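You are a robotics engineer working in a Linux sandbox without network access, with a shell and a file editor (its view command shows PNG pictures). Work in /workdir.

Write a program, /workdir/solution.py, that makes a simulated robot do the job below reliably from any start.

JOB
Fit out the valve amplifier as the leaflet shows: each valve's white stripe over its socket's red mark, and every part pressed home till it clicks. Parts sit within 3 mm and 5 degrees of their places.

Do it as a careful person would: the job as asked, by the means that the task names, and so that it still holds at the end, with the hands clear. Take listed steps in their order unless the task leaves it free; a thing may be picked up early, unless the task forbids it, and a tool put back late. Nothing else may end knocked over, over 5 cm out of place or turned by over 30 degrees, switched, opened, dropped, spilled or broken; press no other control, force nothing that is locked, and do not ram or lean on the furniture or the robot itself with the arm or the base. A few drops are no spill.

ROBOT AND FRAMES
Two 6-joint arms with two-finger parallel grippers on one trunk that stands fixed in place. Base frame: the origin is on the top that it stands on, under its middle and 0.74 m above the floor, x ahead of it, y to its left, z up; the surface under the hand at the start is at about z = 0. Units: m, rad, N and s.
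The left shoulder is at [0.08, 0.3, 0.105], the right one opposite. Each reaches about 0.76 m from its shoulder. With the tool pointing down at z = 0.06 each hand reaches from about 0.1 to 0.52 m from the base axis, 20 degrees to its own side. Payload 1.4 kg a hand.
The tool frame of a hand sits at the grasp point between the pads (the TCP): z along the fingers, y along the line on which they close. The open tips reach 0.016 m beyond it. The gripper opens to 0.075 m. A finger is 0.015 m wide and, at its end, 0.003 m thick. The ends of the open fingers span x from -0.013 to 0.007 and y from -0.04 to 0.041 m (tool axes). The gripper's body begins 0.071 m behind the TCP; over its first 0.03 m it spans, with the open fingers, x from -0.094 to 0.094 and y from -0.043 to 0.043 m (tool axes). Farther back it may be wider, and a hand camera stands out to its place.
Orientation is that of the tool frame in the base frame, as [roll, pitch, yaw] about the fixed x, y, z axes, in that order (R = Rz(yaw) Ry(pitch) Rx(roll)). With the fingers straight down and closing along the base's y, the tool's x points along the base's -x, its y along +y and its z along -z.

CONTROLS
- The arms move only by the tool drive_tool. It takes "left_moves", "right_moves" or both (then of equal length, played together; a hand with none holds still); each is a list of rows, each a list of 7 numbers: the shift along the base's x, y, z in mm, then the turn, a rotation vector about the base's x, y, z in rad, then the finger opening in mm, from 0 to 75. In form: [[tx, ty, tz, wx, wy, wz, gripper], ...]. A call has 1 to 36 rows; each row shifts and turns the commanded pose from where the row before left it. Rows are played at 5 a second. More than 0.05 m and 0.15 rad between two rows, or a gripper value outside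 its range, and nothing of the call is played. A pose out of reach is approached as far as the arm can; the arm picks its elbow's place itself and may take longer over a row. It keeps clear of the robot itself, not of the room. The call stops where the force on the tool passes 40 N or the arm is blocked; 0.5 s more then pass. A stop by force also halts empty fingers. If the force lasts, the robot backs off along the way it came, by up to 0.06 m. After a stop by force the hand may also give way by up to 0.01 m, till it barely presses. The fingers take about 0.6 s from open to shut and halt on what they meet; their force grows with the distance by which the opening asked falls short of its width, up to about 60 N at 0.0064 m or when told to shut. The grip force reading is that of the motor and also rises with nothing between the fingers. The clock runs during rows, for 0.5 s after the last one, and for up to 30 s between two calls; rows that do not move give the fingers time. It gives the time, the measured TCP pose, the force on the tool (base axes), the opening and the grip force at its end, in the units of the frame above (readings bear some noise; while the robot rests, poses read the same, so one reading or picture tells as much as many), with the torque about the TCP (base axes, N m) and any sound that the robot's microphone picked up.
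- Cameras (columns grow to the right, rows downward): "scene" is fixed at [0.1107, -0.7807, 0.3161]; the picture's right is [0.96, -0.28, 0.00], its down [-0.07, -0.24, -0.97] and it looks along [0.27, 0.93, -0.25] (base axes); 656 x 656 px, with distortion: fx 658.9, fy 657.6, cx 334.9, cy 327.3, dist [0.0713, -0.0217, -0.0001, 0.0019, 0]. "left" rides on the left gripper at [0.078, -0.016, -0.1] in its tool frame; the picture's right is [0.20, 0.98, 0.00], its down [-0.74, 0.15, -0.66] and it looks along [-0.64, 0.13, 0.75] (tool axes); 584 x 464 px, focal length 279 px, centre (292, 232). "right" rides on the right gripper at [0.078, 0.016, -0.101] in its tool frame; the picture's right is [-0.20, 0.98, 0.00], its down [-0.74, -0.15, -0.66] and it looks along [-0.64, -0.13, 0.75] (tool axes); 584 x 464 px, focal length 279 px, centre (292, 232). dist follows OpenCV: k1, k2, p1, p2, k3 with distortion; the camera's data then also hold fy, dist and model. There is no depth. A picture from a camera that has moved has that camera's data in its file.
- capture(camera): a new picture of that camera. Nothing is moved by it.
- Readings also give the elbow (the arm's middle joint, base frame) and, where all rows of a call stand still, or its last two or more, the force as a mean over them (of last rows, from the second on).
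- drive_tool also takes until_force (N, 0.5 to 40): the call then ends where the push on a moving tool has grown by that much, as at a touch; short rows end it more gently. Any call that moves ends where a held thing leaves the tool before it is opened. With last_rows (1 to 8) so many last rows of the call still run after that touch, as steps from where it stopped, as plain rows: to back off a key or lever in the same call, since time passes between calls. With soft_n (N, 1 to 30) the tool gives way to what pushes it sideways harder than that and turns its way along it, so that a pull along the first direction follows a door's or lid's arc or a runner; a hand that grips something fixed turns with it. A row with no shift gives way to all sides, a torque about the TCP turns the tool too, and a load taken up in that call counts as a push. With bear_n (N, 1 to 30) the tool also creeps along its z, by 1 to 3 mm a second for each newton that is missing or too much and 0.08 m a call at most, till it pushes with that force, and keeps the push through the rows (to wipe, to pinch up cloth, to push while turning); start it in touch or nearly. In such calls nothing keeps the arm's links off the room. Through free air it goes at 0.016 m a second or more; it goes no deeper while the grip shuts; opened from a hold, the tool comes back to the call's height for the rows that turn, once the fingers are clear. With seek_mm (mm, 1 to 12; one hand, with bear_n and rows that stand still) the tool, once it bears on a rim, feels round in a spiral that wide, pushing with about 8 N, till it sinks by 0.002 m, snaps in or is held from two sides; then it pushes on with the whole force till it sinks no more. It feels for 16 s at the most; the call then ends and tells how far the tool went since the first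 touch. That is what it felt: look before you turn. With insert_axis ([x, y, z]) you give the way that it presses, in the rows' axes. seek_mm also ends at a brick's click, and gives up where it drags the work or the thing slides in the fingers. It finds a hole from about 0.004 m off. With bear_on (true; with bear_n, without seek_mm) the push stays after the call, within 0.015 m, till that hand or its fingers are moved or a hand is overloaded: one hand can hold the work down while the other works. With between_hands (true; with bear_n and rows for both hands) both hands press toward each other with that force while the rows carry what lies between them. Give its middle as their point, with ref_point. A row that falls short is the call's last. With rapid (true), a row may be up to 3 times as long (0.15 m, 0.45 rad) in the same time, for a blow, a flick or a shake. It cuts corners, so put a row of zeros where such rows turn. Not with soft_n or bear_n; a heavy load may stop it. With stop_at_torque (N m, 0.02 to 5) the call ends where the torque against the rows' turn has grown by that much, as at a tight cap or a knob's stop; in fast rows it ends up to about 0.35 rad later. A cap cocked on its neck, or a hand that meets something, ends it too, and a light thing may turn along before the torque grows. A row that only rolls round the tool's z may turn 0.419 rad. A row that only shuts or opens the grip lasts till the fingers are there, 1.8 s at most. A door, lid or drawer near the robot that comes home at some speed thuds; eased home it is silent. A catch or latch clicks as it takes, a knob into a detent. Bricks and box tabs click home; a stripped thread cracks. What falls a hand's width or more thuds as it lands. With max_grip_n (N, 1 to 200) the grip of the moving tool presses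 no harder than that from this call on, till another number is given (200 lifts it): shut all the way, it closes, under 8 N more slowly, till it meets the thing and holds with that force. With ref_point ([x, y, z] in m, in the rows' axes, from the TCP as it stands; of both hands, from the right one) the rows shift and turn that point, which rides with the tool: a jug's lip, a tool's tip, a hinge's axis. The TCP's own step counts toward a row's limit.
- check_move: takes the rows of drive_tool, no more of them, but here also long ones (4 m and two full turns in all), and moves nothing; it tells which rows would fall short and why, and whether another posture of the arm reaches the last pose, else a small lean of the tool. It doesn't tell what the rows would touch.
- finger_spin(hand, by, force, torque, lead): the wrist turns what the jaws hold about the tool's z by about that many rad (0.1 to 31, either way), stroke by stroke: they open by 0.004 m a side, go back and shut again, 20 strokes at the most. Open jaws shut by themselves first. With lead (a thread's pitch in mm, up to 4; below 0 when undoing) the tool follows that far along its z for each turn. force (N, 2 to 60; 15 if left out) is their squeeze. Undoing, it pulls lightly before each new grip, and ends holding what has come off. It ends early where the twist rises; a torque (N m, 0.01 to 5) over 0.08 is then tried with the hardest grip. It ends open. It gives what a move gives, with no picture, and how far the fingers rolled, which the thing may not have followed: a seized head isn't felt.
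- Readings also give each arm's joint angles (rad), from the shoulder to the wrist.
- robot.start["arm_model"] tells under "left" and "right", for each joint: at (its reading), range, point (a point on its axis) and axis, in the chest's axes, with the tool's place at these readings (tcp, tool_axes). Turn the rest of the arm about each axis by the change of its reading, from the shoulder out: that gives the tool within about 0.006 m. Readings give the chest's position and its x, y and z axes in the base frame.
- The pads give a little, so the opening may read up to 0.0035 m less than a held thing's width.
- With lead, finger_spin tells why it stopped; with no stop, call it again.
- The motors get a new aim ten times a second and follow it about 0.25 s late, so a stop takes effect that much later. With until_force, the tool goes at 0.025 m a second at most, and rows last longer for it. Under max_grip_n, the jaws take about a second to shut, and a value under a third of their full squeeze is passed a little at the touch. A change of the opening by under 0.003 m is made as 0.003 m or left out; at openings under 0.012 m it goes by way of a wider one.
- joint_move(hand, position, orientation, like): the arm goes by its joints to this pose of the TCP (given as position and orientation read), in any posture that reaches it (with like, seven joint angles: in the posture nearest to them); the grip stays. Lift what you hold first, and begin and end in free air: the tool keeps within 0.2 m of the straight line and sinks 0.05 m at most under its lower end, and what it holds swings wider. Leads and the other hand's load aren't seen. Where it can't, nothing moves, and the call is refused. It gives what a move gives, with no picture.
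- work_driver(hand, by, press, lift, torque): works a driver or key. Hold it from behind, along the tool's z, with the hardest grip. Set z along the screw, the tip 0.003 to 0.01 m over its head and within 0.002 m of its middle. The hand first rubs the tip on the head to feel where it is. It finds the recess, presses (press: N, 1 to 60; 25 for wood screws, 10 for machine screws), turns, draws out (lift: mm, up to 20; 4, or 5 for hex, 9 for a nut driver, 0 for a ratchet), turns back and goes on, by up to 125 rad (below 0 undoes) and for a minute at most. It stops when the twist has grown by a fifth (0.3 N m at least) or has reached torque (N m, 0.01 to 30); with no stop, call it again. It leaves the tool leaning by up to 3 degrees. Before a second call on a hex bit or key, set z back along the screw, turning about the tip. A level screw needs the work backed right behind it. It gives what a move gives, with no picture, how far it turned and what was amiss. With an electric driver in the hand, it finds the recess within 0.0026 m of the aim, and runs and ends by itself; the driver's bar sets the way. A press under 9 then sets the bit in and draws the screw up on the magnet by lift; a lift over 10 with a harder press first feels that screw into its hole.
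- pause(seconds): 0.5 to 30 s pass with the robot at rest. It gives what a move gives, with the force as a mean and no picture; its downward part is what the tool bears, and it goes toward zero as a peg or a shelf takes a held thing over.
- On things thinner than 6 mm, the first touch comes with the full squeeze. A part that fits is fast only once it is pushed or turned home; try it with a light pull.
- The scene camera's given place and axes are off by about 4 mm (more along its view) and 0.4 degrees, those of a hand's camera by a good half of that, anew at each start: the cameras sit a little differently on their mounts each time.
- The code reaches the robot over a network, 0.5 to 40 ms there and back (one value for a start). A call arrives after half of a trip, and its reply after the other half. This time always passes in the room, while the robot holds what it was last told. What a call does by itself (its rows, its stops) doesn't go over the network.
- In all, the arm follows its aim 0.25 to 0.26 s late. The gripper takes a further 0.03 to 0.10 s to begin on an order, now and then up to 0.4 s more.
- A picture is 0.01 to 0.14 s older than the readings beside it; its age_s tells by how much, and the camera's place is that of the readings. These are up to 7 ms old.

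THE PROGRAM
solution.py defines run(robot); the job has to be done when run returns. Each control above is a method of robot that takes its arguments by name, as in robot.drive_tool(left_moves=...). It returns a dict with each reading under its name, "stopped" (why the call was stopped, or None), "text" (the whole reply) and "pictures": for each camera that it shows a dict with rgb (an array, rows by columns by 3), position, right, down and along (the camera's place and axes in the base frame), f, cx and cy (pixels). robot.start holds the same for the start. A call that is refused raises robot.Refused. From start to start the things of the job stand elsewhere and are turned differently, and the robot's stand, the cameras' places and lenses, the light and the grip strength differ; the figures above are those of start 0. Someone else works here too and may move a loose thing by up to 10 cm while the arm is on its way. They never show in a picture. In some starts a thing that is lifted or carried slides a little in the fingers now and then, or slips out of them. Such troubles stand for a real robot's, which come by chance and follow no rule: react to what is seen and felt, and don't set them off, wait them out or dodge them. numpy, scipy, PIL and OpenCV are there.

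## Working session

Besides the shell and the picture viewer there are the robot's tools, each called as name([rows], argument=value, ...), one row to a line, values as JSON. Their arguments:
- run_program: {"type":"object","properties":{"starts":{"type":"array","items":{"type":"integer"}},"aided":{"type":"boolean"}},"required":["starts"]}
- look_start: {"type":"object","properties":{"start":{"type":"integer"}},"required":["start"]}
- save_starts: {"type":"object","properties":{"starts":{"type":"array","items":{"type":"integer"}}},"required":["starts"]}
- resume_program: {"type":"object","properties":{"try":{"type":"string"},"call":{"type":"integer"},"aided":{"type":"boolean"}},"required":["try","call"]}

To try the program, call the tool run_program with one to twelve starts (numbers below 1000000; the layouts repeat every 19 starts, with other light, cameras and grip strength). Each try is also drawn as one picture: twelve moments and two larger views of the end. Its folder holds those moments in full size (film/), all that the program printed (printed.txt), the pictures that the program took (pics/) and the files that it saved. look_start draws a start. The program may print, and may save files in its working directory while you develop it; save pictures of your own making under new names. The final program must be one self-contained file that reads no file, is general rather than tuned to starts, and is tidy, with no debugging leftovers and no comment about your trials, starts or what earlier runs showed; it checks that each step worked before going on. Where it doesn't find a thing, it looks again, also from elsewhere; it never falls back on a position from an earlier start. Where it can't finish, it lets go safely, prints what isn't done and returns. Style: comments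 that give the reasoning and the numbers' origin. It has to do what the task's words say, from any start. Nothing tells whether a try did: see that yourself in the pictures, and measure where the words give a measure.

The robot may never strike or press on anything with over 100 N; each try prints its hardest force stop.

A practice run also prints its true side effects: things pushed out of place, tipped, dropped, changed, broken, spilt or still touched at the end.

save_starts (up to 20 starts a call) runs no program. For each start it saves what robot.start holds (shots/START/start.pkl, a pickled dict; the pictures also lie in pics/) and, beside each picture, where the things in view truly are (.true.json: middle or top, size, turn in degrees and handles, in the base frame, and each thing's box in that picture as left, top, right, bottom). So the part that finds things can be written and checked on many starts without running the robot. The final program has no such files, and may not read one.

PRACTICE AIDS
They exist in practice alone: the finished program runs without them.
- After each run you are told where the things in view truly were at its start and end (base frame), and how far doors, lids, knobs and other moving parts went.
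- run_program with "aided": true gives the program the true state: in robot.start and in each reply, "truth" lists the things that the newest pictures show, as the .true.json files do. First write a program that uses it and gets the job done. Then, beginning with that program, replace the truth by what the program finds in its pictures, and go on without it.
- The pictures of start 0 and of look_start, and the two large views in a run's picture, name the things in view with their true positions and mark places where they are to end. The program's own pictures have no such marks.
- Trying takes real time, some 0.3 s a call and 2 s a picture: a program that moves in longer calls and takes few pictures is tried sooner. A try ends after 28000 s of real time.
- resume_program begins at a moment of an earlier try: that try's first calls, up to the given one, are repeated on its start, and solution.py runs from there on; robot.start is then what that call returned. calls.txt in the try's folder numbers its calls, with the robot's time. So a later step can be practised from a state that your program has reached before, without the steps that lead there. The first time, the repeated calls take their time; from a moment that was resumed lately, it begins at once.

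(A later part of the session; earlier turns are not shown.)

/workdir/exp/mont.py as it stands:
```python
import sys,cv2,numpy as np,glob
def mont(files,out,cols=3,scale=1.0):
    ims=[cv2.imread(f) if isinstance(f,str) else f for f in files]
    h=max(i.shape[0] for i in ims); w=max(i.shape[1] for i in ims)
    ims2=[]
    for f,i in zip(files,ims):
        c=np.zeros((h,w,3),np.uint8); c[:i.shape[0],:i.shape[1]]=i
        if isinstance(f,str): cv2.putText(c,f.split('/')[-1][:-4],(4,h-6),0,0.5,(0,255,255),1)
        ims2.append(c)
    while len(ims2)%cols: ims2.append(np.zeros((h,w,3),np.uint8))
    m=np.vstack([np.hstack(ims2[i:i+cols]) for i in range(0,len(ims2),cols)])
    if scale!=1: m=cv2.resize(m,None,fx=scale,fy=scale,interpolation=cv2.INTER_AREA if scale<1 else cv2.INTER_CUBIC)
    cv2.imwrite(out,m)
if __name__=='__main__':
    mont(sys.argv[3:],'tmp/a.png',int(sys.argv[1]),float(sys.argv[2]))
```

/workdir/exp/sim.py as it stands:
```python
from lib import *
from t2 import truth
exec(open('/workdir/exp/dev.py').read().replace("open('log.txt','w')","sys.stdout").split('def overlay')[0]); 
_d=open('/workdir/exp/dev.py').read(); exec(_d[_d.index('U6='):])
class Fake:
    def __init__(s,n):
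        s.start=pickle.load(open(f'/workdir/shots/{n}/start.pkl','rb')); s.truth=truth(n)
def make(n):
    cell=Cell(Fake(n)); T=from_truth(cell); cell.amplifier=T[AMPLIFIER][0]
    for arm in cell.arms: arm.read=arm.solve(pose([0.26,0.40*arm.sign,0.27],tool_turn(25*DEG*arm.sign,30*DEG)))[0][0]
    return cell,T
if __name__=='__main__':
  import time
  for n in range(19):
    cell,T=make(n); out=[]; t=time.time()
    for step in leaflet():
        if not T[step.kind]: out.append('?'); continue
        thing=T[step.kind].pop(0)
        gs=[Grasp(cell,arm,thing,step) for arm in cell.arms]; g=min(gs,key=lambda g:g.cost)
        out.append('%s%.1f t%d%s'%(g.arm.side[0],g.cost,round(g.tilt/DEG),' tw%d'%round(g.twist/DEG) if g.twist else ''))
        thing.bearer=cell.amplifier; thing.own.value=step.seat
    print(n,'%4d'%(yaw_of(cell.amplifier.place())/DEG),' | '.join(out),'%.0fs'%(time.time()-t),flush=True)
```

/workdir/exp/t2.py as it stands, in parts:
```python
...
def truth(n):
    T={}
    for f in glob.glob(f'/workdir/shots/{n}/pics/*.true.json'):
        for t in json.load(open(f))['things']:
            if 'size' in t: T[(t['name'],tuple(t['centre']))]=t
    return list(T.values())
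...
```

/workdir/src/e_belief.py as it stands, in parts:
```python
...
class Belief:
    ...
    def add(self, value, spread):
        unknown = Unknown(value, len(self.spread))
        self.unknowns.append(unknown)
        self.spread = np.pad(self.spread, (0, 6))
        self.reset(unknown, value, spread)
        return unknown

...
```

```bash
cd /workdir && grep -n "=====" runs/016_start10/log.txt; sed -n '/===== shield can/,$p' runs/016_start10/log.txt | cut -c1-200 | head -150
```

```text
15:===== first large valve left cost 0.0 tilt 35 heading -21 seat 60
53:===== second large valve left cost 0.0 tilt 30 heading -41 seat 40
93:===== small valve left cost 0.6 tilt 25 heading -71 seat 10
153:===== shield can right cost 0.9 tilt 40 heading -30 seat 90
197:===== first guard right cost 0.5 tilt 45 heading -40 seat 80
239:===== second guard right cost 0.5 tilt 40 heading -40 seat 70
278:===== balance knob left cost 1.6 tilt 0 heading 269 seat 260
329:===== volume knob left cost 1.7 tilt -5 heading 183 seat 270
===== shield can right cost 0.9 tilt 40 heading -30 seat 90
  #114 l 15 [265.9 394.8 264.7] F [-0.2  0.  -0.9] w36.0 
  #115 r 15 [ 328.9 -141.9  124.1] F [-1.1 -3.1 -1.4] w57.8 
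  see #116 r shield ca 0.71 114  sur [ 0.3 -3.7  1.5 -0.3 -0.4 -0.2] [ 324.9 -145.     4.1] y-90.0 l0.1  | T [ 325. -145.    4.   90.] -90.0 0
  #117 r 2 [ 327.  -141.1  116.7] F [-0.3 -0.5  0.6] w57.8 
  #118 r 4 [ 326.5 -140.5   90. ] F [ 0.5 -0.1  1.6] w57.8 
  see #119 r shield ca 0.70 122  sur [-0.9 -0.7 -0.4 -0.  -0.1  0.1] [ 324.8 -145.     4.1] y-90.0 l0.1  | T [ 325. -145.    4.   90.] -90.0 0
  #120 r 2 [ 324.8 -140.8   81.5] F [-0.6 -0.6  0.6] w57.8 
  #121 r 2 [ 325.1 -140.4   81. ] F [-0.1 -0.2  0.6] w36.0 
  #122 r 4 [ 324.6 -142.   105.4] F [-0.3  0.2 -1. ] w36.0 
  see #123 r shield ca 0.63 73  sur [ 0.1  1.5  0.6  0.6 -0.   0.2] [ 324.6 -146.9   28. ] y-89.8 l0.6 rel [ 162.  -159.1  -17.5] y-44.9 l0.6 | T [ 324. -147.   28.  115.] -90.0 0
  #124 r 16 [323.5  80.1 220.3] F [-1.4 -1.7 -1.9] w36.0 
  see #125 r amplifier 0.65 74  sur [-0.5  1.   1.1  0.1  0.3 -0.3] [325.2  83.   -0.2] y-45.0 l0.1  
  see #125 r large val 0.61 33  sur [-0.4  0.2 -0.4  0.   0.2  0. ] [274.4 128.2  62.1] y-45.3 l0.3  | T [274. 129.  48. 155.] -45.0 0
  see #125 r large val 0.65 76  sur [ 0.3  0.3 -0.5  0.2  0.   0.1] [370.6  32.1  61.9] y-44.4 l0.1  | T [370.  32.  48. 155.] -45.0 0
  see #125 r small val 0.62 38  sur [0.4 0.6 1.2 0.3 0.6 0. ] [322.8  80.2  62.1] y-44.7 l0.5  | T [323.  80.  48. 127.] -45.0 1
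  see #125 r shield ca 0.76 88  sur [ 0.  -0.3 -0.  -0.1 -0.1 -0. ] [321.3  75.7 142.6] y-15.4 l1.0 rel [ 2.1 -3.9 96.8] y29.6 l1.0 | T [322.  77. 142. 229.] -16.0 1
  #126 r 2 [324.7  81.9 207. ] F [-0.6  0.   1.9] w36.0 
  #127 r 2 [324.9  83.4 208.4] F [-0.3  0.8  0.4] w36.0 
  #128 r 2 [324.9  83.4 208.4] F [1.5 1.4 0.3] w36.0 
  #129 r 2 [325.   83.  209.4] F [0.  0.3 0.2] w36.0 
  #130 r 12 [325.4  84.3 145.5] F [ 0.7  1.2 -0.1] w36.0 
  see #131 r amplifier 0.76 205  sur [ 0.4  1.4  1.2  0.4  0.  -0.3] [325.2  83.1  -0.2] y-45.0 l0.1  
  see #131 r large val 0.75 131  sur [-0.3  0.6  0.3  0.2  0.1  0.1] [274.4 128.3  62.1] y-45.2 l0.2  | T [274. 129.  48. 155.] -45.0 0
  see #131 r large val 0.75 132  sur [ 0.4  0.1  0.1  0.3 -0.4 -0.5] [370.6  32.1  61.9] y-44.7 l0.1  | T [370.  32.  48. 155.] -45.0 0
  see #131 r small val 0.26 2 BAD sur [-0.2 -0.9 -1.   0.  -0.  -0. ] [322.8  80.2  62.1] y-44.7 l0.5  | T [323.  80.  48. 127.] -45.0 1
  see #131 r shield ca 0.86 99  sur [-1.  -1.3  0.3  0.1 -0.1 -0. ] [321.1  79.3  66.8] y-14.7 l0.4 rel [-0.4 -1.6 21. ] y30.2 l0.5 | T [323.  81.  66. 153.] -15.0 1
  #132 r 10 [325.7  85.1 140.4] F [0.6 1.6 1.8] w36.0 
  #133 r 6 [324.7  84.8 138.8] F [-0.2 -0.5  4.9] w36.0 
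   peck 0 spot [0. 0.] trim [0. 0.] landed [-0.8 -0.1  0.1] depth 1.4
  #134 r 10 [324.3  83.3 136.4] F [ 0.5  0.8 -0.9] w36.0 
  #135 r 6 [323.2  82.9 125.1] F [1.4 2.4 3.8] w35.7 
   peck 1 spot [-0.  0.] trim [0.4 0.1] landed [-1.5 -3.3 -3.8] depth 14.6
  #136 r 5 [321.5  82.3 122.7] F [ 0.7  1.4 12.2] w35.7 
  #137 r 5 [320.8  82.6 120. ] F [-0.1  1.2 15.9] w36.0 {'heard': 'snap'}
  #138 r 9 [323.7  83.7 124.2] F [-0.1  1.8 -0.2] w36.0 
  #139 r 3 [323.5  83.8 124.3] F [1.3 2.4 0.4] w36.0 
  see #140 r amplifier 0.73 199  sur [-0.9  0.   0.1  0.2  0.1  0.1] [325.2  83.1  -0.2] y-45.0 l0.1  
  see #140 r large val 0.73 131  sur [-0.4  0.8 -0.   0.2  0.2 -0.1] [274.4 128.3  62.1] y-45.2 l0.2  | T [274. 129.  48. 155.] -45.0 0
  see #140 r large val 0.74 119  sur [ 0.4  0.1 -0.1  0.  -0.2 -0.4] [370.7  32.1  61.9] y-44.8 l0.1  | T [370.  32.  48. 155.] -45.0 0
  see #140 r shield ca 0.76 87  sur [-0.5 -1.6  0.2 -0.9  0.2  0. ] [319.6  78.1  45.9] y-14.0 l0.4 rel [-0.5 -3.4  0.1] y30.9 l0.4 | T [322.  80.  46. 132.] -15.0 0
  #141 r 2 [323.1  82.7 123. ] F [1.2 2.  0.3] w44.9 
  #142 r 5 [323.7  81.9 167.6] F [-0.3  0.2  0.3] w44.9 
clicked True
===== first guard right cost 0.5 tilt 45 heading -40 seat 80
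  #143 r 18 [ 398.8 -141.9  159.6] F [-1.4 -0.8 -0.5] w71.7 
  see #144 r guard 0.60 254  sur [ 2.5  1.9 -0.7  0.3 -0.6  0.4] [ 400.1 -145.1    3.9] y-89.7 l0.1  | T [ 400. -145.    4.  120.] -90.0 0
  #145 r 3 [ 401.3 -142.   149.6] F [-0.4 -0.4  0.7] w71.7 
  #146 r 3 [ 401.1 -141.8  129.7] F [-0.4 -0.2  0. ] w71.7 
  see #147 r guard 0.64 326  sur [ 1.9  1.  -0.5  0.1 -0.1  0.1] [ 400.1 -145.2    3.9] y-89.6 l0.1  | T [ 400. -145.    4.  120.] -90.0 0
  #148 r 2 [ 402.3 -142.   120.1] F [-0.7 -0.8 -0.6] w71.7 
  #149 r 2 [ 402.4 -141.5  119.7] F [-0.4  0.1  0.1] w71.7 
  #150 r 2 [ 401.8 -141.6  118.8] F [-0.6  0.8 -0.2] w71.7 
  #151 r 2 [ 402.1 -141.8  118.5] F [-0.1 -0.1  0.7] w49.0 
  #152 r 4 [ 402.3 -142.8  143.8] F [-1.6  0.5 -0.9] w49.0 
  see #153 r guard 0.67 315  sur [ 0.5 -0.9  0.  -0.5 -0.   0.1] [ 399.8 -146.2   28.3] y-89.6 l0.8 rel [ 282.9 -105.3  -17.3] y-44.6 l0.8 | T [ 400. -145.   28.  145.] -90.0 1
  #154 r 18 [277.5 127.6 288.9] F [-1.5 -4.6 -3.9] w49.0 
  see #155 r amplifier 0.82 42  sur [ 0.3 -1.1 -0.9 -0.1  0.1 -0.2] [325.2  83.1  -0.1] y-45.0 l0.1  
  see #155 r large val 0.77 41  sur [-0.8 -0.3  0.3  0.3 -0.  -0. ] [370.6  32.2  62. ] y-44.8 l0.2  | T [370.  32.  48. 155.] -45.0 0
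  see #155 r shield ca 0.99 25 BAD sur [-0.1  0.   1.2 -0.2  0.  -0. ] [322.4  80.3  45.9] y-14.0 l0.1  | T [322.  80.  46. 132.] -15.0 0
  see #155 r guard 0.70 329  sur [0.  0.1 0.  0.  0.  0.1] [276.1 127.  172.7] y-15.2 l0.0 rel [  2.1   0.4 126.7] y29.8 l0.1 | T [275. 127. 172. 289.] -15.0 0
  #156 r 2 [276.4 129.  273.8] F [1.8 6.  4.5] w49.0 
  #157 r 2 [276.6 129.  275.5] F [ 0.6  0.7 -1.3] w49.0 
  #158 r 2 [276.9 129.3 278.9] F [ 0.  -1.1 -1.4] w49.0 
  #159 r 17 [277.4 134.1 184.3] F [ 1.   1.5 -0.6] w49.0 
  see #160 r amplifier 0.57 104  sur [1.3 0.5 1.6 0.2 0.2 0.1] [325.2  83.1  -0.1] y-45.0 l0.1  
  see #160 r large val 0.61 70  sur [ 0.2  0.5  0.1 -0.1 -0.2  0.3] [274.4 128.5  62.2] y-45.2 l0.2  | T [274. 129.  48. 155.] -45.0 0
  see #160 r large val 0.84 149  sur [ 0.3  0.   0.1  0.2 -0.5 -0.2] [370.6  32.1  62. ] y-44.9 l0.2  | T [370.  32.  48. 155.] -45.0 0
  see #160 r shield ca 0.81 135  sur [-2.8 -0.8  1.7  0.2 -0.4  0. ] [322.   80.3  45.9] y-14.0 l0.4  | T [322.  80.  46. 132.] -15.0 0
  see #160 r guard 0.57 233  sur [-0.2 -0.   0.   0.1 -0.   0.1] [274.8 129.9  65.4] y-14.6 l0.4 rel [-0.7  1.5 19.4] y30.5 l0.5 | T [274. 130.  65. 182.] -15.0 1
  #161 r 10 [276.5 133.2 177.4] F [-0.1  2.2  0.2] w49.0 
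  #162 r 6 [272.3 130.1 165.1] F [0.  0.4 4.3] w49.0 
   peck 0 spot [0. 0.] trim [0. 0.] landed [-0.   0.3 -3.4] depth 15.0
  #163 r 5 [275.  135.5 162.6] F [ 0.8  2.  12.6] w49.0 
  #164 r 5 [274.  132.9 160.7] F [-0.4 -1.8 14.4] w49.0 
  #165 r 5 [273.1 130.8 156.6] F [-0.3  0.8 19.4] w48.6 {'heard': 'snap'}
  #166 r 9 [276.6 132.9 163.6] F [-1.2 -2.2 -0.8] w48.6 
  #167 r 3 [275.4 133.3 163.8] F [ 0.4 -1.2 -1.3] w48.6 
  see #168 r amplifier 0.58 144  sur [-1.3 -0.3  0.3 -0.   0.2  0.1] [325.2  83.2  -0.1] y-45.0 l0.1  
  see #168 r large val 0.58 67  sur [ 0.4  1.1 -0.9 -0.4 -0.4  0.2] [274.4 128.5  62.2] y-45.1 l0.3  | T [274. 129.  48. 155.] -45.0 0
  see #168 r large val 0.76 141  sur [ 0.3 -0.   0.1  0.1 -0.3  0.1] [370.6  32.1  62. ] y-44.9 l0.2  | T [370.  32.  48. 155.] -45.0 0
  see #168 r shield ca 0.78 136  sur [-2.5 -0.9  1.  -0.1  0.1  0. ] [321.7  80.2  45.8] y-14.0 l0.4  | T [322.  80.  46. 132.] -15.0 0
  see #168 r guard 0.58 224  sur [ 0.3  0.2  0.9  0.1 -0.3  1.1] [275.5 129.   45.6] y-13.7 l0.5 rel [ 0.4  1.3 -0.4] y31.3 l0.5 | T [274. 128.  46. 162.] -14.0 0
  #169 r 2 [276.4 132.1 162.6] F [0.4 2.  1. ] w58.8 
  #170 r 5 [278.2 132.3 205.8] F [1.2 3.5 1.5] w58.8 
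clicked True
===== second guard right cost 0.5 tilt 40 heading -40 seat 70
  #171 r 16 [ 480.5 -138.4  159.4] F [-0.2  0.3 -0.5] w71.7 
  see #172 r guard 0.67 330  sur [ 1.3  0.6 -0.8  0.2 -0.4  0.5] [ 480.  -145.     3.9] y-89.5 l0.1  | T [ 480. -145.    4.  120.] -90.0 0
  #173 r 3 [ 479.9 -141.2  143. ] F [1.4 0.7 0.2] w71.7 
  #174 r 3 [ 481.1 -141.6  122.8] F [1.4 1.4 0.4] w71.7 
  see #175 r guard 0.69 377  sur [ 0.6  1.   0.   0.2  0.1 -0.1] [ 480.1 -145.1    3.9] y-89.6 l0.1  | T [ 480. -145.    4.  120.] -90.0 0
  #176 r 2 [ 480.8 -141.9  114.9] F [ 0.9  2.  -0.1] w71.7 
  #177 r 2 [ 480.8 -141.9  114.9] F [ 1.6  1.2 -0.3] w71.7 
  #178 r 2 [ 480.7 -141.8  114.9] F [0.8 1.1 0.2] w71.7 
  #179 r 2 [ 480.9 -141.7  118.1] F [0.8 2.2 0.9] w71.7 
  #180 r 2 [ 479.8 -142.   117.7] F [1.3 1.2 0.1] w71.7 
  #181 r 2 [ 480.1 -142.7  119.8] F [0.1 0.1 0. ] w49.0 
  #182 r 4 [ 476.9 -143.7  149.1] F [ 0.4  0.6 -0.4] w49.0 
  see #183 r guard 0.70 346  sur [-0.2 -0.3 -2.3 -0.2  0.2  0.3] [ 477.3 -147.2   32.9] y-89.4 l0.3 rel [202.5 -51.2 -12.5] y-44.4 l0.3 | T [ 477. -147.   33.  149.] -90.0 0
  #184 r 15 [371.   27.9 294.3] F [2.8 4.2 3.9] w49.0 
  see #185 r guard 0.69 342  sur [ 0.3  0.3 -0.3  0.1 -0.1  0. ] [371.6  28.7 178.4] y-25.3 l0.7 rel [  3.1  -1.6 132.6] y19.7 l0.7 | T [370.  29. 178. 294.] -25.0 0
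  #186 r 3 [371.   29.8 276.9] F [4.2 5.7 4. ] w49.0 
  #187 r 2 [370.6  30.1 277.7] F [-0.4 -0.5 -0.8] w49.0 
  #188 r 2 [371.2  30.9 280.8] F [-0.9 -0.2 -1.3] w49.0 
  #189 r 18 [373.9  37.5 183.9] F [0.5 0.5 0.5] w49.0 
  see #190 r amplifier 0.71 49  sur [0.7 0.6 0.8 0.  0.  0. ] [325.1  83.2  -0.1] y-45.0 l0.1  
  see #190 r large val 0.56 61  sur [ 0.5  0.6 -0.8 -0.2  0.1  0.3] [370.7  32.2  62. ] y-44.9 l0.2  | T [370.  32.  48. 155.] -45.0 0
  see #190 r shield ca 1.00 102  sur [-0.4 -2.   2.3  0.1  0.2  0.1] [321.8  80.1  45.9] y-14.0 l0.4  | T [322.  80.  46. 132.] -15.0 0
  see #190 r guard 0.56 251  sur [ 0.1  0.2 -0.   0.2 -0.  -0. ] [371.6  34.   66.2] y-24.7 l0.6 rel [-0.5  2.1 20.3] y20.3 l0.6 | T [371.  34.  66. 183.] -25.0 1
  #191 r 10 [373.   36.1 176.4] F [0.3 1.4 0.3] w49.0 
  #192 r 6 [369.3  35.5 163.7] F [1.3 1.3 4.1] w49.0 
   peck 0 spot [0. 0.] trim [0. 0.] landed [-0.1  0.2 -3.1] depth 15.2
  #193 r 5 [370.7  36.4 161.6] F [ 0.3  1.7 12.4] w49.0 
  #194 r 5 [369.8  35.4 159.9] F [-0.7 -0.7 15. ] w49.0 
  #195 r 5 [368.2  34.8 157.5] F [-0.5 -0.9 18.6] w49.0 {'heard': 'snap'}
  #196 r 9 [373.   34.6 162.7] F [-2.3 -2.  -0.4] w49.0 
  #197 r 3 [372.6  34.6 162.8] F [1.2 0.4 0.1] w49.0 
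  see #198 r amplifier 0.63 73  sur [-0.7 -0.4  0.  -0.   0.1  0.1] [325.1  83.2  -0.1] y-45.0 l0.1  
  see #198 r large val 0.56 60  sur [ 0.2  0.4 -0.6  0.1  0.  -0.3] [370.6  32.2  62. ] y-45.0 l0.2  | T [370.  32.  48. 155.] -45.0 0
  see #198 r shield ca 0.85 106  sur [-0.7 -2.   1.4 -0.3  0.2  0.1] [321.8  80.   45.9] y-14.0 l0.3  | T [322.  80.  46. 132.] -15.0 0
  see #198 r guard 0.60 251  sur [ 1.1  1.3  0.4  0.7 -0.6  0.6] [371.3  32.5  45.6] y-23.9 l0.5 rel [ 0.4  0.9 -0.3] y21.1 l0.6 | T [370.  32.  46. 162.] -24.0 0
  #199 r 2 [372.7  33.7 160.4] F [0.1 0.5 0.4] w58.8 
  #200 r 5 [372.7  34.2 201.8] F [-0.6 -1.2 -0.9] w58.8 
clicked True
===== balance knob left cost 1.6 tilt 0 heading 269 seat 260
  #201 r 19 [ 258.3 -401.2  274.5] F [1.1 0.4 0.9] w58.8 
  #202 l 22 [232.2 354.1  50.9] F [ 0.1 -0.9  0. ] w46.2 
  see #203 l brass kno 0.55 35  sur [ 0.  -1.3 -2.3 -0.1 -0.1  0. ] [232.8 356.    3.8] y-81.0 l0.0  | T [233. 356.   4.  24.] -81.0 0
  #204 l 3 [231.  353.6  40.7] F [1.  1.3 0.7] w46.2 
  #205 l 3 [231.9 354.5  26.9] F [-0.2 -1.   1.1] w46.2 
  see #206 l brass kno 0.58 37  sur [ 0.2  0.1 -0.6 -0.1 -0.  -0. ] [232.9 356.    3.8] y-81.0 l0.0  | T [233. 356.   4.  24.] -81.0 0
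  #207 l 2 [232.2 354.8  17.6] F [ 0.  -1.4  0.6] w46.2 
  #208 l 2 [232.2 355.3  17.4] F [ 0.6 -0.6  0.8] w22.8 
  #209 l 4 [230.6 354.4  44.7] F [ 0.2  0.2 -1.8] w22.8 
  see #210 l brass kno 0.58 11 BAD sur [ 0.4 -0.   1.3 -1.3  2.6 -0. ] [231.6 356.3  30.3] y-81.1 l0.4 rel [-223.4  182.9  -19.4] y-36.1 l0.4 | T [233. 356.  31.  51.] -81.0 0
  #211 l 23 [263.   81.   96.1] F [ 0.2  0.5 -0.2] w22.8 
  see #212 l amplifier 0.47 38  sur [-1.1  0.3 -0.4 -0.1  0.1  0.1] [325.1  83.1   0.1] y-45.0 l0.2  
  see #212 l large val 0.69 5 BAD sur [ 0.2 -0.2  0.   0.1  0.1  0. ] [274.5 128.4  62.5] y-45.2 l0.2  | T [274. 129.  48. 155.] -45.0 0
  see #212 l large val 0.42 13 BAD sur [ 0.2 -0.7  0.5  0.2 -0.2 -0. ] [370.6  32.1  62.1] y-45.0 l0.2  | T [370.  32.  48. 155.] -45.0 0
  see #212 l guard 0.33 149 BAD sur [ 0.1 -0.   1.   0.3  0.1  0.6] [274.3 128.3  46.3] y-13.8 l0.2  | T [274. 128.  46. 162.] -14.0 0
  see #212 l guard 0.35 57 BAD sur [ 0.  -0.3  1.7 -0.  -0.7  0.9] [370.4  32.1  45.9] y-24.0 l0.2  | T [370.  32.  46. 162.] -24.0 0
  see #212 l shield ca 0.75 128  sur [ 0.3  1.1  2.4  0.1  0.1 -0. ] [321.9  80.   46.1] y-14.0 l0.3  | T [322.  80.  46. 132.] -15.0 0
  see #212 l brass kno 0.88 18 BAD sur [ 2.5  0.1 -2.5 -2.6  1.3 -0. ] [262.2  67.5  80. ] y-134.7 l0.2 rel [ 2.4  0.4 30.8] y-89.7 l0.4 | T [263.  68.  82. 103.] -135.0 0
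  #213 l 2 [262.5  81.6  85.6] F [0.3 0.  0.2] w22.8 
  #214 l 2 [262.3  81.6  85.2] F [-0.2 -1.1 -0.5] w22.8 
  #215 l 2 [262.3  81.6  85.2] F [-1.3 -0.2  0. ] w22.8 
  #216 l 2 [261.6  82.1  84.5] F [-0.3 -0.4  0. ] w22.8 
  #217 l 2 [262.4  81.8  83.4] F [-0.1  0.2  0.5] w22.8 
  see #218 l amplifier 0.37 13 BAD sur [ 0.7  0.2  0.6 -0.1 -0.2  0.1] [325.1  83.1   0.1] y-45.1 l0.2  
```

```bash
cd /workdir && ls runs/016_start10 runs/016_start10/pics | head -120; tail -5 runs/016_start10/calls.txt
```

```text
runs/016_start10:
calls.txt
film
film.png
log.pkl
log.txt
moves.pkl
ov_008.jpg
ov_010.jpg
ov_013.jpg
ov_015.jpg
ov_018.jpg
ov_021.jpg
ov_025.jpg
ov_027.jpg
ov_034.jpg
ov_045.jpg
ov_049.jpg
ov_052.jpg
ov_056.jpg
ov_059.jpg
ov_060.jpg
ov_063.jpg
ov_064.jpg
ov_072.jpg
ov_073.jpg
ov_078.jpg
ov_081.jpg
ov_088.jpg
ov_091.jpg
ov_092.jpg
ov_099.jpg
ov_100.jpg
ov_110.jpg
ov_111.jpg
ov_116.jpg
ov_119.jpg
ov_123.jpg
ov_125.jpg
ov_131.jpg
ov_140.jpg
ov_144.jpg
ov_147.jpg
ov_153.jpg
ov_155.jpg
ov_160.jpg
ov_168.jpg
ov_172.jpg
ov_175.jpg
ov_183.jpg
ov_185.jpg
ov_190.jpg
ov_198.jpg
ov_203.jpg
ov_206.jpg
ov_210.jpg
ov_212.jpg
ov_218.jpg
ov_229.jpg
ov_233.jpg
ov_236.jpg
ov_243.jpg
ov_245.jpg
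ov_249.jpg
ov_256.jpg
pics
printed.txt
solution.py

runs/016_start10/pics:
000_left.json
000_left.png
000_right.json
000_right.png
000_scene.json
000_scene.png
005_right.json
005_right.png
007_left.json
007_left.png
010_right.json
010_right.png
012_right.json
012_right.png
016_left.json
016_left.png
019_left.json
019_left.png
023_left.json
023_left.png
026_left.json
026_left.png
031_left.json
031_left.png
034_left.json
034_left.png
042_left.json
042_left.png
056_left.json
056_left.png
061_left.json
061_left.png
064_left.json
064_left.png
069_left.json
069_left.png
073_left.json
073_left.png
074_right.json
074_right.png
078_left.json
078_left.png
079_right.json
079_right.png
089_left.json
089_left.png
090_right.json
090_right.png
096_left.json
096_left.png
254 370.3 s drive_tool
255 371.4 s drive_tool
256 371.4 s capture
257 373.3 s drive_tool
258 374.6 s drive_tool
```

```bash
cd /workdir && sed -n '/#218/,$p' runs/016_start10/log.txt | cut -c1-220 | grep -v "large val\|guard \|shield"; python3 exp/mont.py 3 0.5 runs/016_start10/ov_{203,206,210,212,218,229,236,245,249}.jpg
```

```text
  see #218 l amplifier 0.37 13 BAD sur [ 0.7  0.2  0.6 -0.1 -0.2  0.1] [325.1  83.1   0.1] y-45.1 l0.2  
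  see #218 l brass kno 0.84 17 BAD sur [ 2.9  0.4 -3.   0.1  0.9 -0. ] [261.3  68.2  67. ] y-134.8 l0.2 rel [ 1.3  0.3 17.8] y-89.8 l0.0 | T [262.  69.  69.  90.] -135.0 1
  #219 l 10 [260.5  83.6  74.8] F [-1.5  0.6  0.5] w22.8 
  #220 l 6 [260.4  83.9  74.1] F [-1.2  1.2  5.9] w22.8 
   peck 0 spot [0. 0.] trim [0. 0.] landed [-1.4  0.5 -2.8] depth 3.7
  #221 l 5 [260.2  83.9  73.8] F [ 0.5 -0.6 12.6] w22.8 
  #222 l 5 [259.3  83.7  73.7] F [ 0.5 -0.4 16.7] w22.8 
  #223 l 5 [259.6  84.1  73.4] F [-0.3  0.5 19.9] w22.8 
  #224 l 5 [259.6  84.5  71.2] F [-0.4  1.4 21.5] w22.8 
  #225 l 5 [258.3  86.1  66.5] F [-0.6  0.8 25.7] w22.8 
  #226 l 5 [258.4  86.3  65.5] F [-0.8  1.1 30.9] w22.4 
  #227 l 9 [261.5  84.3  71.4] F [-1.9  1.1  2.4] w22.4 
  #228 l 3 [261.3  83.6  72.1] F [ 0.4  0.5 -0.7] w22.4 
  see #229 l amplifier 0.82 15 BAD sur [ 0.3  0.3 -0.4  0.   0.1  0.1] [325.1  83.1   0.1] y-45.1 l0.2  
  see #229 l brass kno 0.84 16 BAD sur [ 3.5  0.2 -0.3 -0.3 -2.2 -0. ] [260.3  69.8  55.6] y-135.0 l0.1 rel [-0.6  0.7  6.3] y-90.0 l0.2 | T [261.  71.  61.  82.] -137.0 2
  #230 l 2 [261.5  83.7  72.1] F [-0.5  0.5 -0.1] w32.6 
  #231 l 4 [261.6  83.6  99.3] F [ 0.2 -0.5 -0.2] w32.6 
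clicked False
===== volume knob left cost 1.7 tilt -5 heading 183 seat 270
  #232 l 11 [ 253.  -124.6   53.7] F [-0.2  2.2  0.1] w52.7 
  see #233 l silver kn 0.87 67  sur [ 1.7 -0.   0.4 -0.4  0.5 -0.1] [ 245.  -142.2    4. ] y-107.0 l0.1  | T [ 245. -142.    4.   24.] -107.0 0
  #234 l 3 [ 252.8 -126.7   42.9] F [ 1.4 -5.1  0.9] w52.7 
  #235 l 3 [ 251.8 -127.4   30.8] F [-0.1 -0.7  0.7] w52.7 
  see #236 l silver kn 0.83 64  sur [ 0.3 -0.1  1.2  0.  -0.3 -0. ] [ 245.  -142.2    4.1] y-107.0 l0.1  | T [ 245. -142.    4.   24.] -107.0 0
  #237 l 2 [ 251.4 -125.7   19.7] F [-0.2 -3.4  1.9] w52.7 
  #238 l 2 [ 251.2 -125.7   19.5] F [-0.2  0.8  0. ] w52.7 
  #239 l 2 [ 251.8 -126.5   20.5] F [-1.2  1.6 -0.8] w52.7 
  #240 l 2 [ 251.7 -126.8   20.9] F [-0.8  1.9 -0.5] w52.7 
  #241 l 2 [ 251.3 -128.    21.2] F [ 0.3 -0.4  0.5] w30.6 
  #242 l 4 [ 252.2 -126.4   46.3] F [-0.2  1.  -0.9] w30.6 
  see #243 l silver kn 0.91 30  sur [ 0.9 -0.9 -2.   2.6  1.6  0. ] [ 243.5 -142.2   28.3] y-107.1 l3.2 rel [  65.8 -161.   -20.2] y-62.0 l3.2 | T [ 244. -142.   29.   49.] -107.0 1
  #244 l 11 [315.2  32.3  96.3] F [ 0.4 -1.7  0.4] w30.6 
  see #245 l amplifier 0.68 77  sur [ 0.4  0.1 -0.1 -0.1 -0.5 -0.1] [325.1  83.2  -0. ] y-45.1 l0.2  
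  see #245 l brass kno 0.10 3 BAD sur [-3.3 -0.  -2.6  0.  -0.3 -0. ] [260.1  69.   49.1] y-135.0 l0.2  | T [263.  74.  50.  83.] -135.0 35
  see #245 l silver kn 0.91 30  sur [ 0.3 -0.7 -0.6 -2.8 -1.4 -0. ] [310.1  15.9  77.5] y-65.6 l2.9 rel [ 0.8 -2.1 28.6] y-20.5 l3.0 | T [311.  17.  79. 101.] -66.0 3
  #246 l 3 [315.1  31.1  90.3] F [-0.7  0.   1.2] w30.6 
  #247 l 2 [314.3  32.9  87.3] F [-0.2  0.3  0. ] w30.6 
  #248 l 2 [315.   32.   86.6] F [0.1 0.2 0.6] w30.6 
  see #249 l amplifier 0.70 70  sur [-1.1 -0.2 -0.8  0.9 -0.  -0.2] [325.   83.2   0. ] y-45.1 l0.2  
  see #249 l brass kno 0.09 3 BAD sur [-3.3  0.2 -2.6 -0.  -0.3 -0. ] [260.   69.   49.1] y-135.0 l0.2  | T [263.  74.  50.  83.] -135.0 35
  see #249 l silver kn 0.94 31  sur [ 0.  -0.1 -0.1 -0.3 -0.2 -0. ] [312.2  17.2  67.9] y-65.1 l0.6 rel [ 1.4  0.3 19. ] y-20.1 l0.7 | T [313.  18.  70.  91.] -65.0 0
  #250 l 10 [313.8  33.2  77.9] F [-0.1  0.2  0. ] w30.6 
  #251 l 6 [312.2  31.6  66.7] F [-0.2  0.6  2.4] w30.6 
   peck 0 spot [0. 0.] trim [0. 0.] landed [-0.2  0.5 -1.6] depth 12.9
  #252 l 5 [311.5  31.7  64.9] F [ 0.8 -1.6 12.5] w30.6 
  #253 l 5 [311.8  32.3  63.8] F [ 0.3 -0.7 15.3] w30.6 {'heard': 'snap'}
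  #254 l 9 [313.4  33.   65.2] F [-2.   2.8 -2.1] w30.6 
  #255 l 3 [313.1  32.6  65.2] F [-0.3  2.  -0.1] w30.6 
  see #256 l amplifier 0.49 25  sur [-0.4 -0.5 -1.3  0.3  0.  -0.1] [325.   83.2   0. ] y-45.1 l0.2  
  see #256 l silver kn 0.94 31  sur [ 0.1  0.   0.   0.1 -0.2 -0. ] [310.4  17.5  46.7] y-64.8 l0.4 rel [ 0.  -0.8 -2.2] y-19.7 l0.5 | T [311.  18.  49.  69.] -65.0 0
  #257 l 2 [313.2  32.6  65.2] F [-0.7  1.4 -0.5] w40.5 
  #258 l 4 [313.6  34.1  91.7] F [-0.2 -0.5 -0.2] w40.5 
clicked True
```

View /workdir/tmp/a.png

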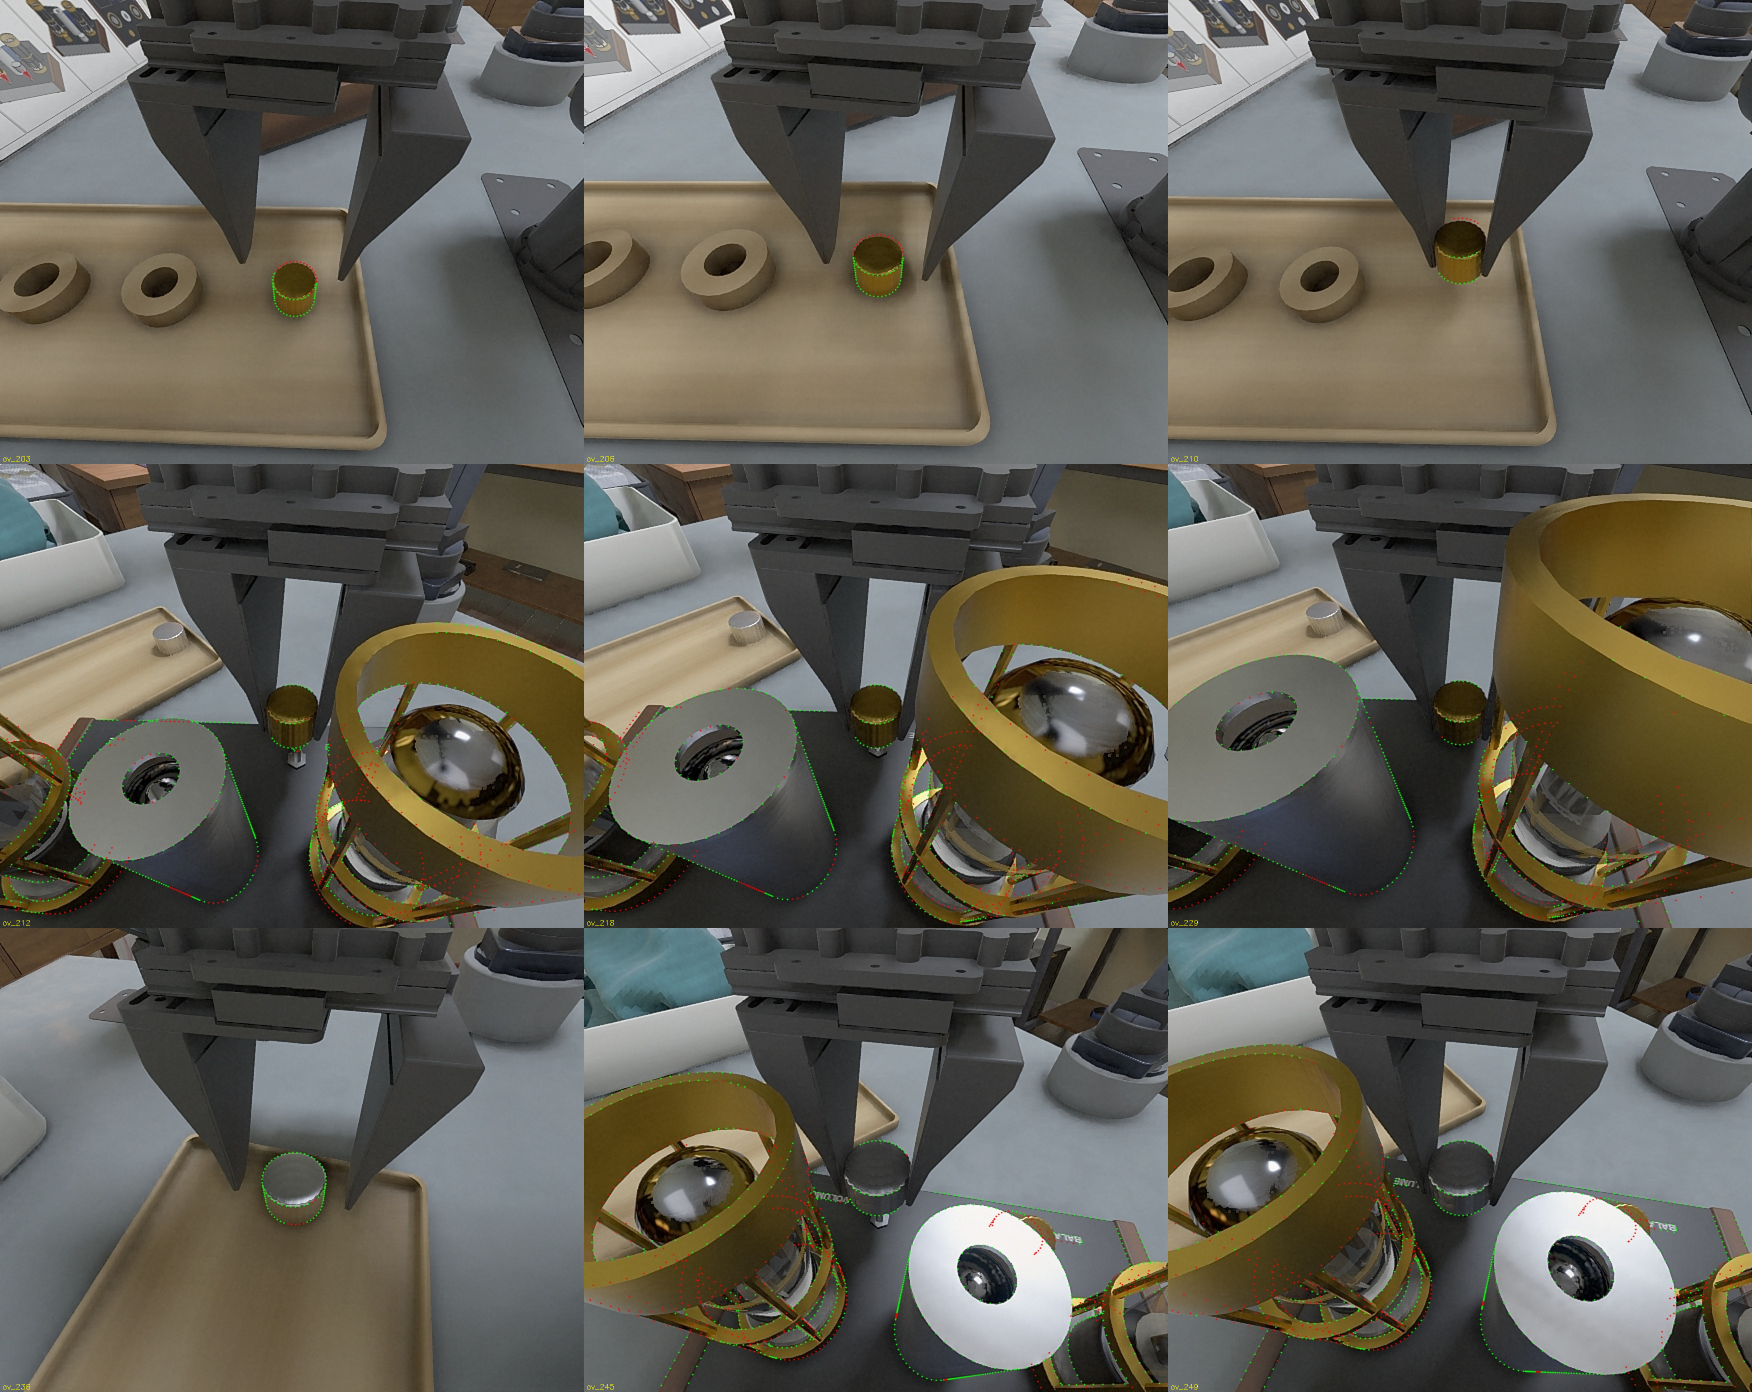

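```bash
cd /workdir && cat > exp/t5.py <<'EOF'
from lib import *
from t2 import truth
names=set()
for n in range(19):
    T=truth(n)
    f=lambda nm:[(round(t['centre'][0]*1e3),round(t['centre'][1]*1e3),round(t['yaw'])) for t in T if t['name']==nm]
    known={'valve amplifier','large valve','small valve','valve guard','shield can','balance knob','volume knob'}
    print(n,'A',f('valve amplifier'),'V',f('large valve'),f('small valve'),'B',f('balance knob'),'S',f('volume knob'),'C',[a[:2] for a in f('shield can')],'G',[a[:2] for a in f('valve guard')])
    for t in T:
        if t['name'] not in known: names.add(t['name'])
        if n==0: print('   ',t['name'],t['size'],t['centre'])
print(names)
EOF
python3 exp/t5.py
```

```text
0 A [(295, 37, -40)] V [(457, 292, -93), (387, 295, -93)] [(317, 298, -93)] B [(242, 302, -93)] S [(182, -258, -162)] C [(366, -275)] G [(521, -269), (439, -273)]
    valve amplifier [0.23, 0.17, 0.096] [0.295, 0.037, 0.048]
    large valve [0.037, 0.037, 0.107] [0.457, 0.292, 0.059]
    large valve [0.037, 0.037, 0.107] [0.387, 0.295, 0.059]
    small valve [0.028, 0.028, 0.078] [0.317, 0.298, 0.044]
    shield can [0.037, 0.035, 0.086] [0.366, -0.275, 0.047]
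    valve guard [0.05, 0.048, 0.116] [0.521, -0.269, 0.062]
    valve guard [0.05, 0.048, 0.116] [0.439, -0.273, 0.062]
    volume knob [0.032, 0.032, 0.02] [0.182, -0.258, 0.01]
    balance knob [0.024, 0.024, 0.02] [0.242, 0.302, 0.014]
    valve tray [0.14, 0.3, 0.019] [0.352, 0.297, 0.01]
    guard tray [0.14, 0.3, 0.013] [0.411, -0.273, 0.007]
    washing basket [0.3, 0.232, 0.07] [0.375, -0.528, 0.035]
    amplifier leaflet [0.42, 0.193, 0.265] [0.62, 0.05, 0.133]
1 A [(246, 150, -90)] V [(371, 400, -89), (301, 399, -89)] [(231, 398, -89)] B [(156, 397, -89)] S [(-36, -147, 61)] C [(245, -171)] G [(400, -167), (320, -169)]
2 A [(286, -14, 10)] V [(448, 306, -86), (378, 302, -86)] [(308, 297, -86)] B [(233, 292, -86)] S [(268, -369, -55)] C [(316, -236)] G [(471, -227), (391, -231)]
3 A [(391, 152, 80)] V [(454, 404, -89), (384, 403, -89)] [(314, 401, -89)] B [(239, 399, -89)] S [(237, -204, -82)] C [(308, -174)] G [(463, -179), (383, -176)]
4 A [(347, 35, -180)] V [(470, 318, -89), (400, 317, -89)] [(330, 316, -89)] B [(255, 315, -89)] S [(231, -330, -170)] C [(318, -218)] G [(473, -213), (393, -215)]
5 A [(328, 73, -179)] V [(463, 275, -84), (393, 268, -84)] [(324, 260, -84)] B [(249, 252, -84)] S [(161, -301, 9)] C [(329, -287)] G [(484, -287), (404, -287)]
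6 A [(375, 122, -119)] V [(459, 371, -93), (389, 375, -93)] [(319, 379, -93)] B [(244, 383, -93)] S [(116, -160, -113)] C [(325, -145)] G [(480, -145), (400, -145)]
7 A [(320, 173, -102)] V [(467, 398, -90), (397, 398, -90)] [(327, 398, -90)] B [(252, 399, -90)] S [(129, -158, 112)] C [(325, -145)] G [(480, -145), (400, -145)]
8 A [(317, 12, -164)] V [(461, 268, -83), (391, 259, -83)] [(322, 251, -83)] B [] S [(226, -357, 5)] C [(310, -261)] G [(464, -243), (385, -251)]
9 A [(374, 5, 8)] V [(452, 305, -94), (382, 309, -94)] [(312, 314, -94)] B [(237, 318, -94)] S [(251, -255, -85)] C [(316, -250)] G [(471, -237), (387, -243)]
10 A [(325, 83, -45)] V [(446, 391, -81), (376, 380, -81)] [(307, 369, -81)] B [(233, 356, -81)] S [(245, -142, -107)] C [(325, -145)] G [(480, -145), (400, -145)]
11 A [(284, -11, -130)] V [(445, 267, -93), (375, 270, -93)] [(305, 274, -93)] B [(230, 278, -93)] S [(263, -320, -51)] C [(325, -287)] G [(480, -275), (400, -281)]
12 A [(281, 202, 178)] V [(457, 385, -92), (387, 387, -92)] [(317, 389, -92)] B [(242, 392, -92)] S [(117, -145, -79)] C [(371, -181)] G [(526, -181), (446, -181)]
13 A [(275, -9, -150)] V [(450, 217, -99), (381, 227, -99)] [(311, 238, -99)] B [] S [(244, -346, 97)] C [(322, -319)] G [(477, -313), (397, -316)]
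14 A [(310, 6, 71)] V [(459, 290, -95), (390, 296, -95)] [(320, 302, -95)] B [(245, 308, -95)] S [(196, -292, 128)] C [(353, -275)] G [(508, -279), (428, -277)]
15 A [(302, 128, 142)] V [(461, 381, -97), (391, 389, -97)] [(322, 398, -97)] B [(247, 408, -97)] S [(210, -176, -144)] C [(369, -186)] G [(524, -180), (444, -183)]
16 A [(348, 42, -34)] V [(464, 283, -85), (394, 277, -85)] [(324, 271, -85)] B [(249, 265, -85)] S [(251, -271, -65)] C [(305, -215)] G [(459, -198), (380, -207)]
17 A [(351, -15, -2)] V [(464, 259, -90), (394, 259, -90)] [(324, 259, -90)] B [(249, 259, -90)] S [(217, -364, -126)] C [(323, -246)] G [(476, -217), (397, -232)]
18 A [(342, 68, -121)] V [(461, 309, -89), (391, 308, -89)] [(321, 307, -89)] B [(246, 306, -89)] S [(245, -307, -45)] C [(326, -280)] G [(478, -311), (400, -295)]
{'amplifier leaflet', 'heat sink', 'drive tray', 'valve tray', 'silver drive', 'guard tray', 'washing basket', 'memory module'}
```

```bash
cd /workdir && timeout 550 python3 exp/sim.py
```

```text
0  -40 l0.1 t40 | l0.0 t30 | l0.5 t25 | r0.8 t40 | r0.5 t40 | r0.5 t40 | l1.5 t0 | r2.5 t45 6s
1  -90 l0.0 t30 | l0.0 t30 | l0.4 t55 | l0.8 t40 | l0.5 t40 | r0.5 t40 | l1.6 t45 | l2.0 t0 6s
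2   10 l1.7 t35 | l1.2 t25 | l0.4 t25 | r0.8 t40 | r0.5 t40 | r0.5 t40 | r1.6 t45 | r2.0 t0 6s
3   80 l1.3 t50 | l1.8 t30 tw-110 | l0.5 t25 | l0.8 t40 | l0.5 t40 | l0.6 t50 | l2.5 t5 | linf t-20 5s
4 -180 l0.0 t30 | l0.0 t30 | l0.4 t25 | r0.8 t40 | r0.5 t45 | r0.5 t40 | l1.6 t45 | l3.2 t50 6s
5 -179 l0.0 t30 | l0.0 t30 | l0.4 t55 | r0.8 t40 | r0.5 t45 | r0.5 t40 | l1.6 t0 | linf t-20 6s
6 -119 l0.0 t30 | l0.0 t30 | l0.4 t55 | l0.8 t40 | l0.5 t40 | r0.5 t40 | l1.6 t45 | l2.5 t45 6s
7 -102 l0.0 t30 | l0.0 t30 | l0.4 t55 | l0.8 t40 | l0.5 t40 | r0.5 t40 | l1.6 t45 | l2.5 t45 6s
8 -164 l0.0 t30 | l0.0 t30 | l0.4 t55 | r0.8 t40 | r0.5 t40 | r0.5 t40 | ? | r2.3 t0 5s
9    8 l1.3 t35 | l0.7 t50 | l0.6 t25 | r0.8 t40 | r0.5 t40 | r0.5 t45 | r1.7 t45 | r1.7 t0 6s
10  -45 l0.0 t35 | l0.0 t30 | l0.6 t25 | l0.8 t40 | l0.5 t40 | r0.5 t40 | l1.5 t0 | l1.6 t0 6s
11 -130 l0.0 t30 | l0.0 t30 | l0.4 t50 | r0.8 t40 | r0.5 t40 | r0.5 t40 | l1.6 t45 | r1.5 t0 6s
12  178 l0.0 t30 | l0.0 t30 | l0.3 t25 | l0.8 t40 | l0.6 t50 | r0.6 t50 | l1.5 t0 | l1.9 t0 5s
13 -150 l0.0 t30 | l0.0 t30 | l0.4 t55 | r0.8 t40 | r0.5 t40 | r0.5 t40 | ? | r1.5 t0 5s
14   71 l1.1 t50 | l1.2 t35 | l0.3 t25 | r0.8 t40 | r0.5 t40 | r0.5 t40 | linf t-20 | r2.5 t45 6s
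15  142 l0.0 t35 | l0.0 t30 | l0.3 t25 | l0.8 t40 | r0.5 t45 | r0.6 t50 | l1.5 t0 | l2.1 t0 5s
16  -34 l0.1 t40 | l0.0 t30 | l0.3 t25 | r0.8 t40 | r0.5 t40 | r0.5 t40 | l1.5 t0 | r2.1 t45 6s
17   -2 l1.0 t50 | l0.4 t45 | l0.3 t25 | r0.8 t40 | r0.5 t40 | r0.5 t40 | r1.6 t45 | r2.2 t-5 6s
18 -121 l0.0 t30 | l0.0 t30 | l0.4 t55 | r0.8 t40 | r0.6 t50 | r0.5 t40 | r1.6 t45 | r1.6 t0 6s
```

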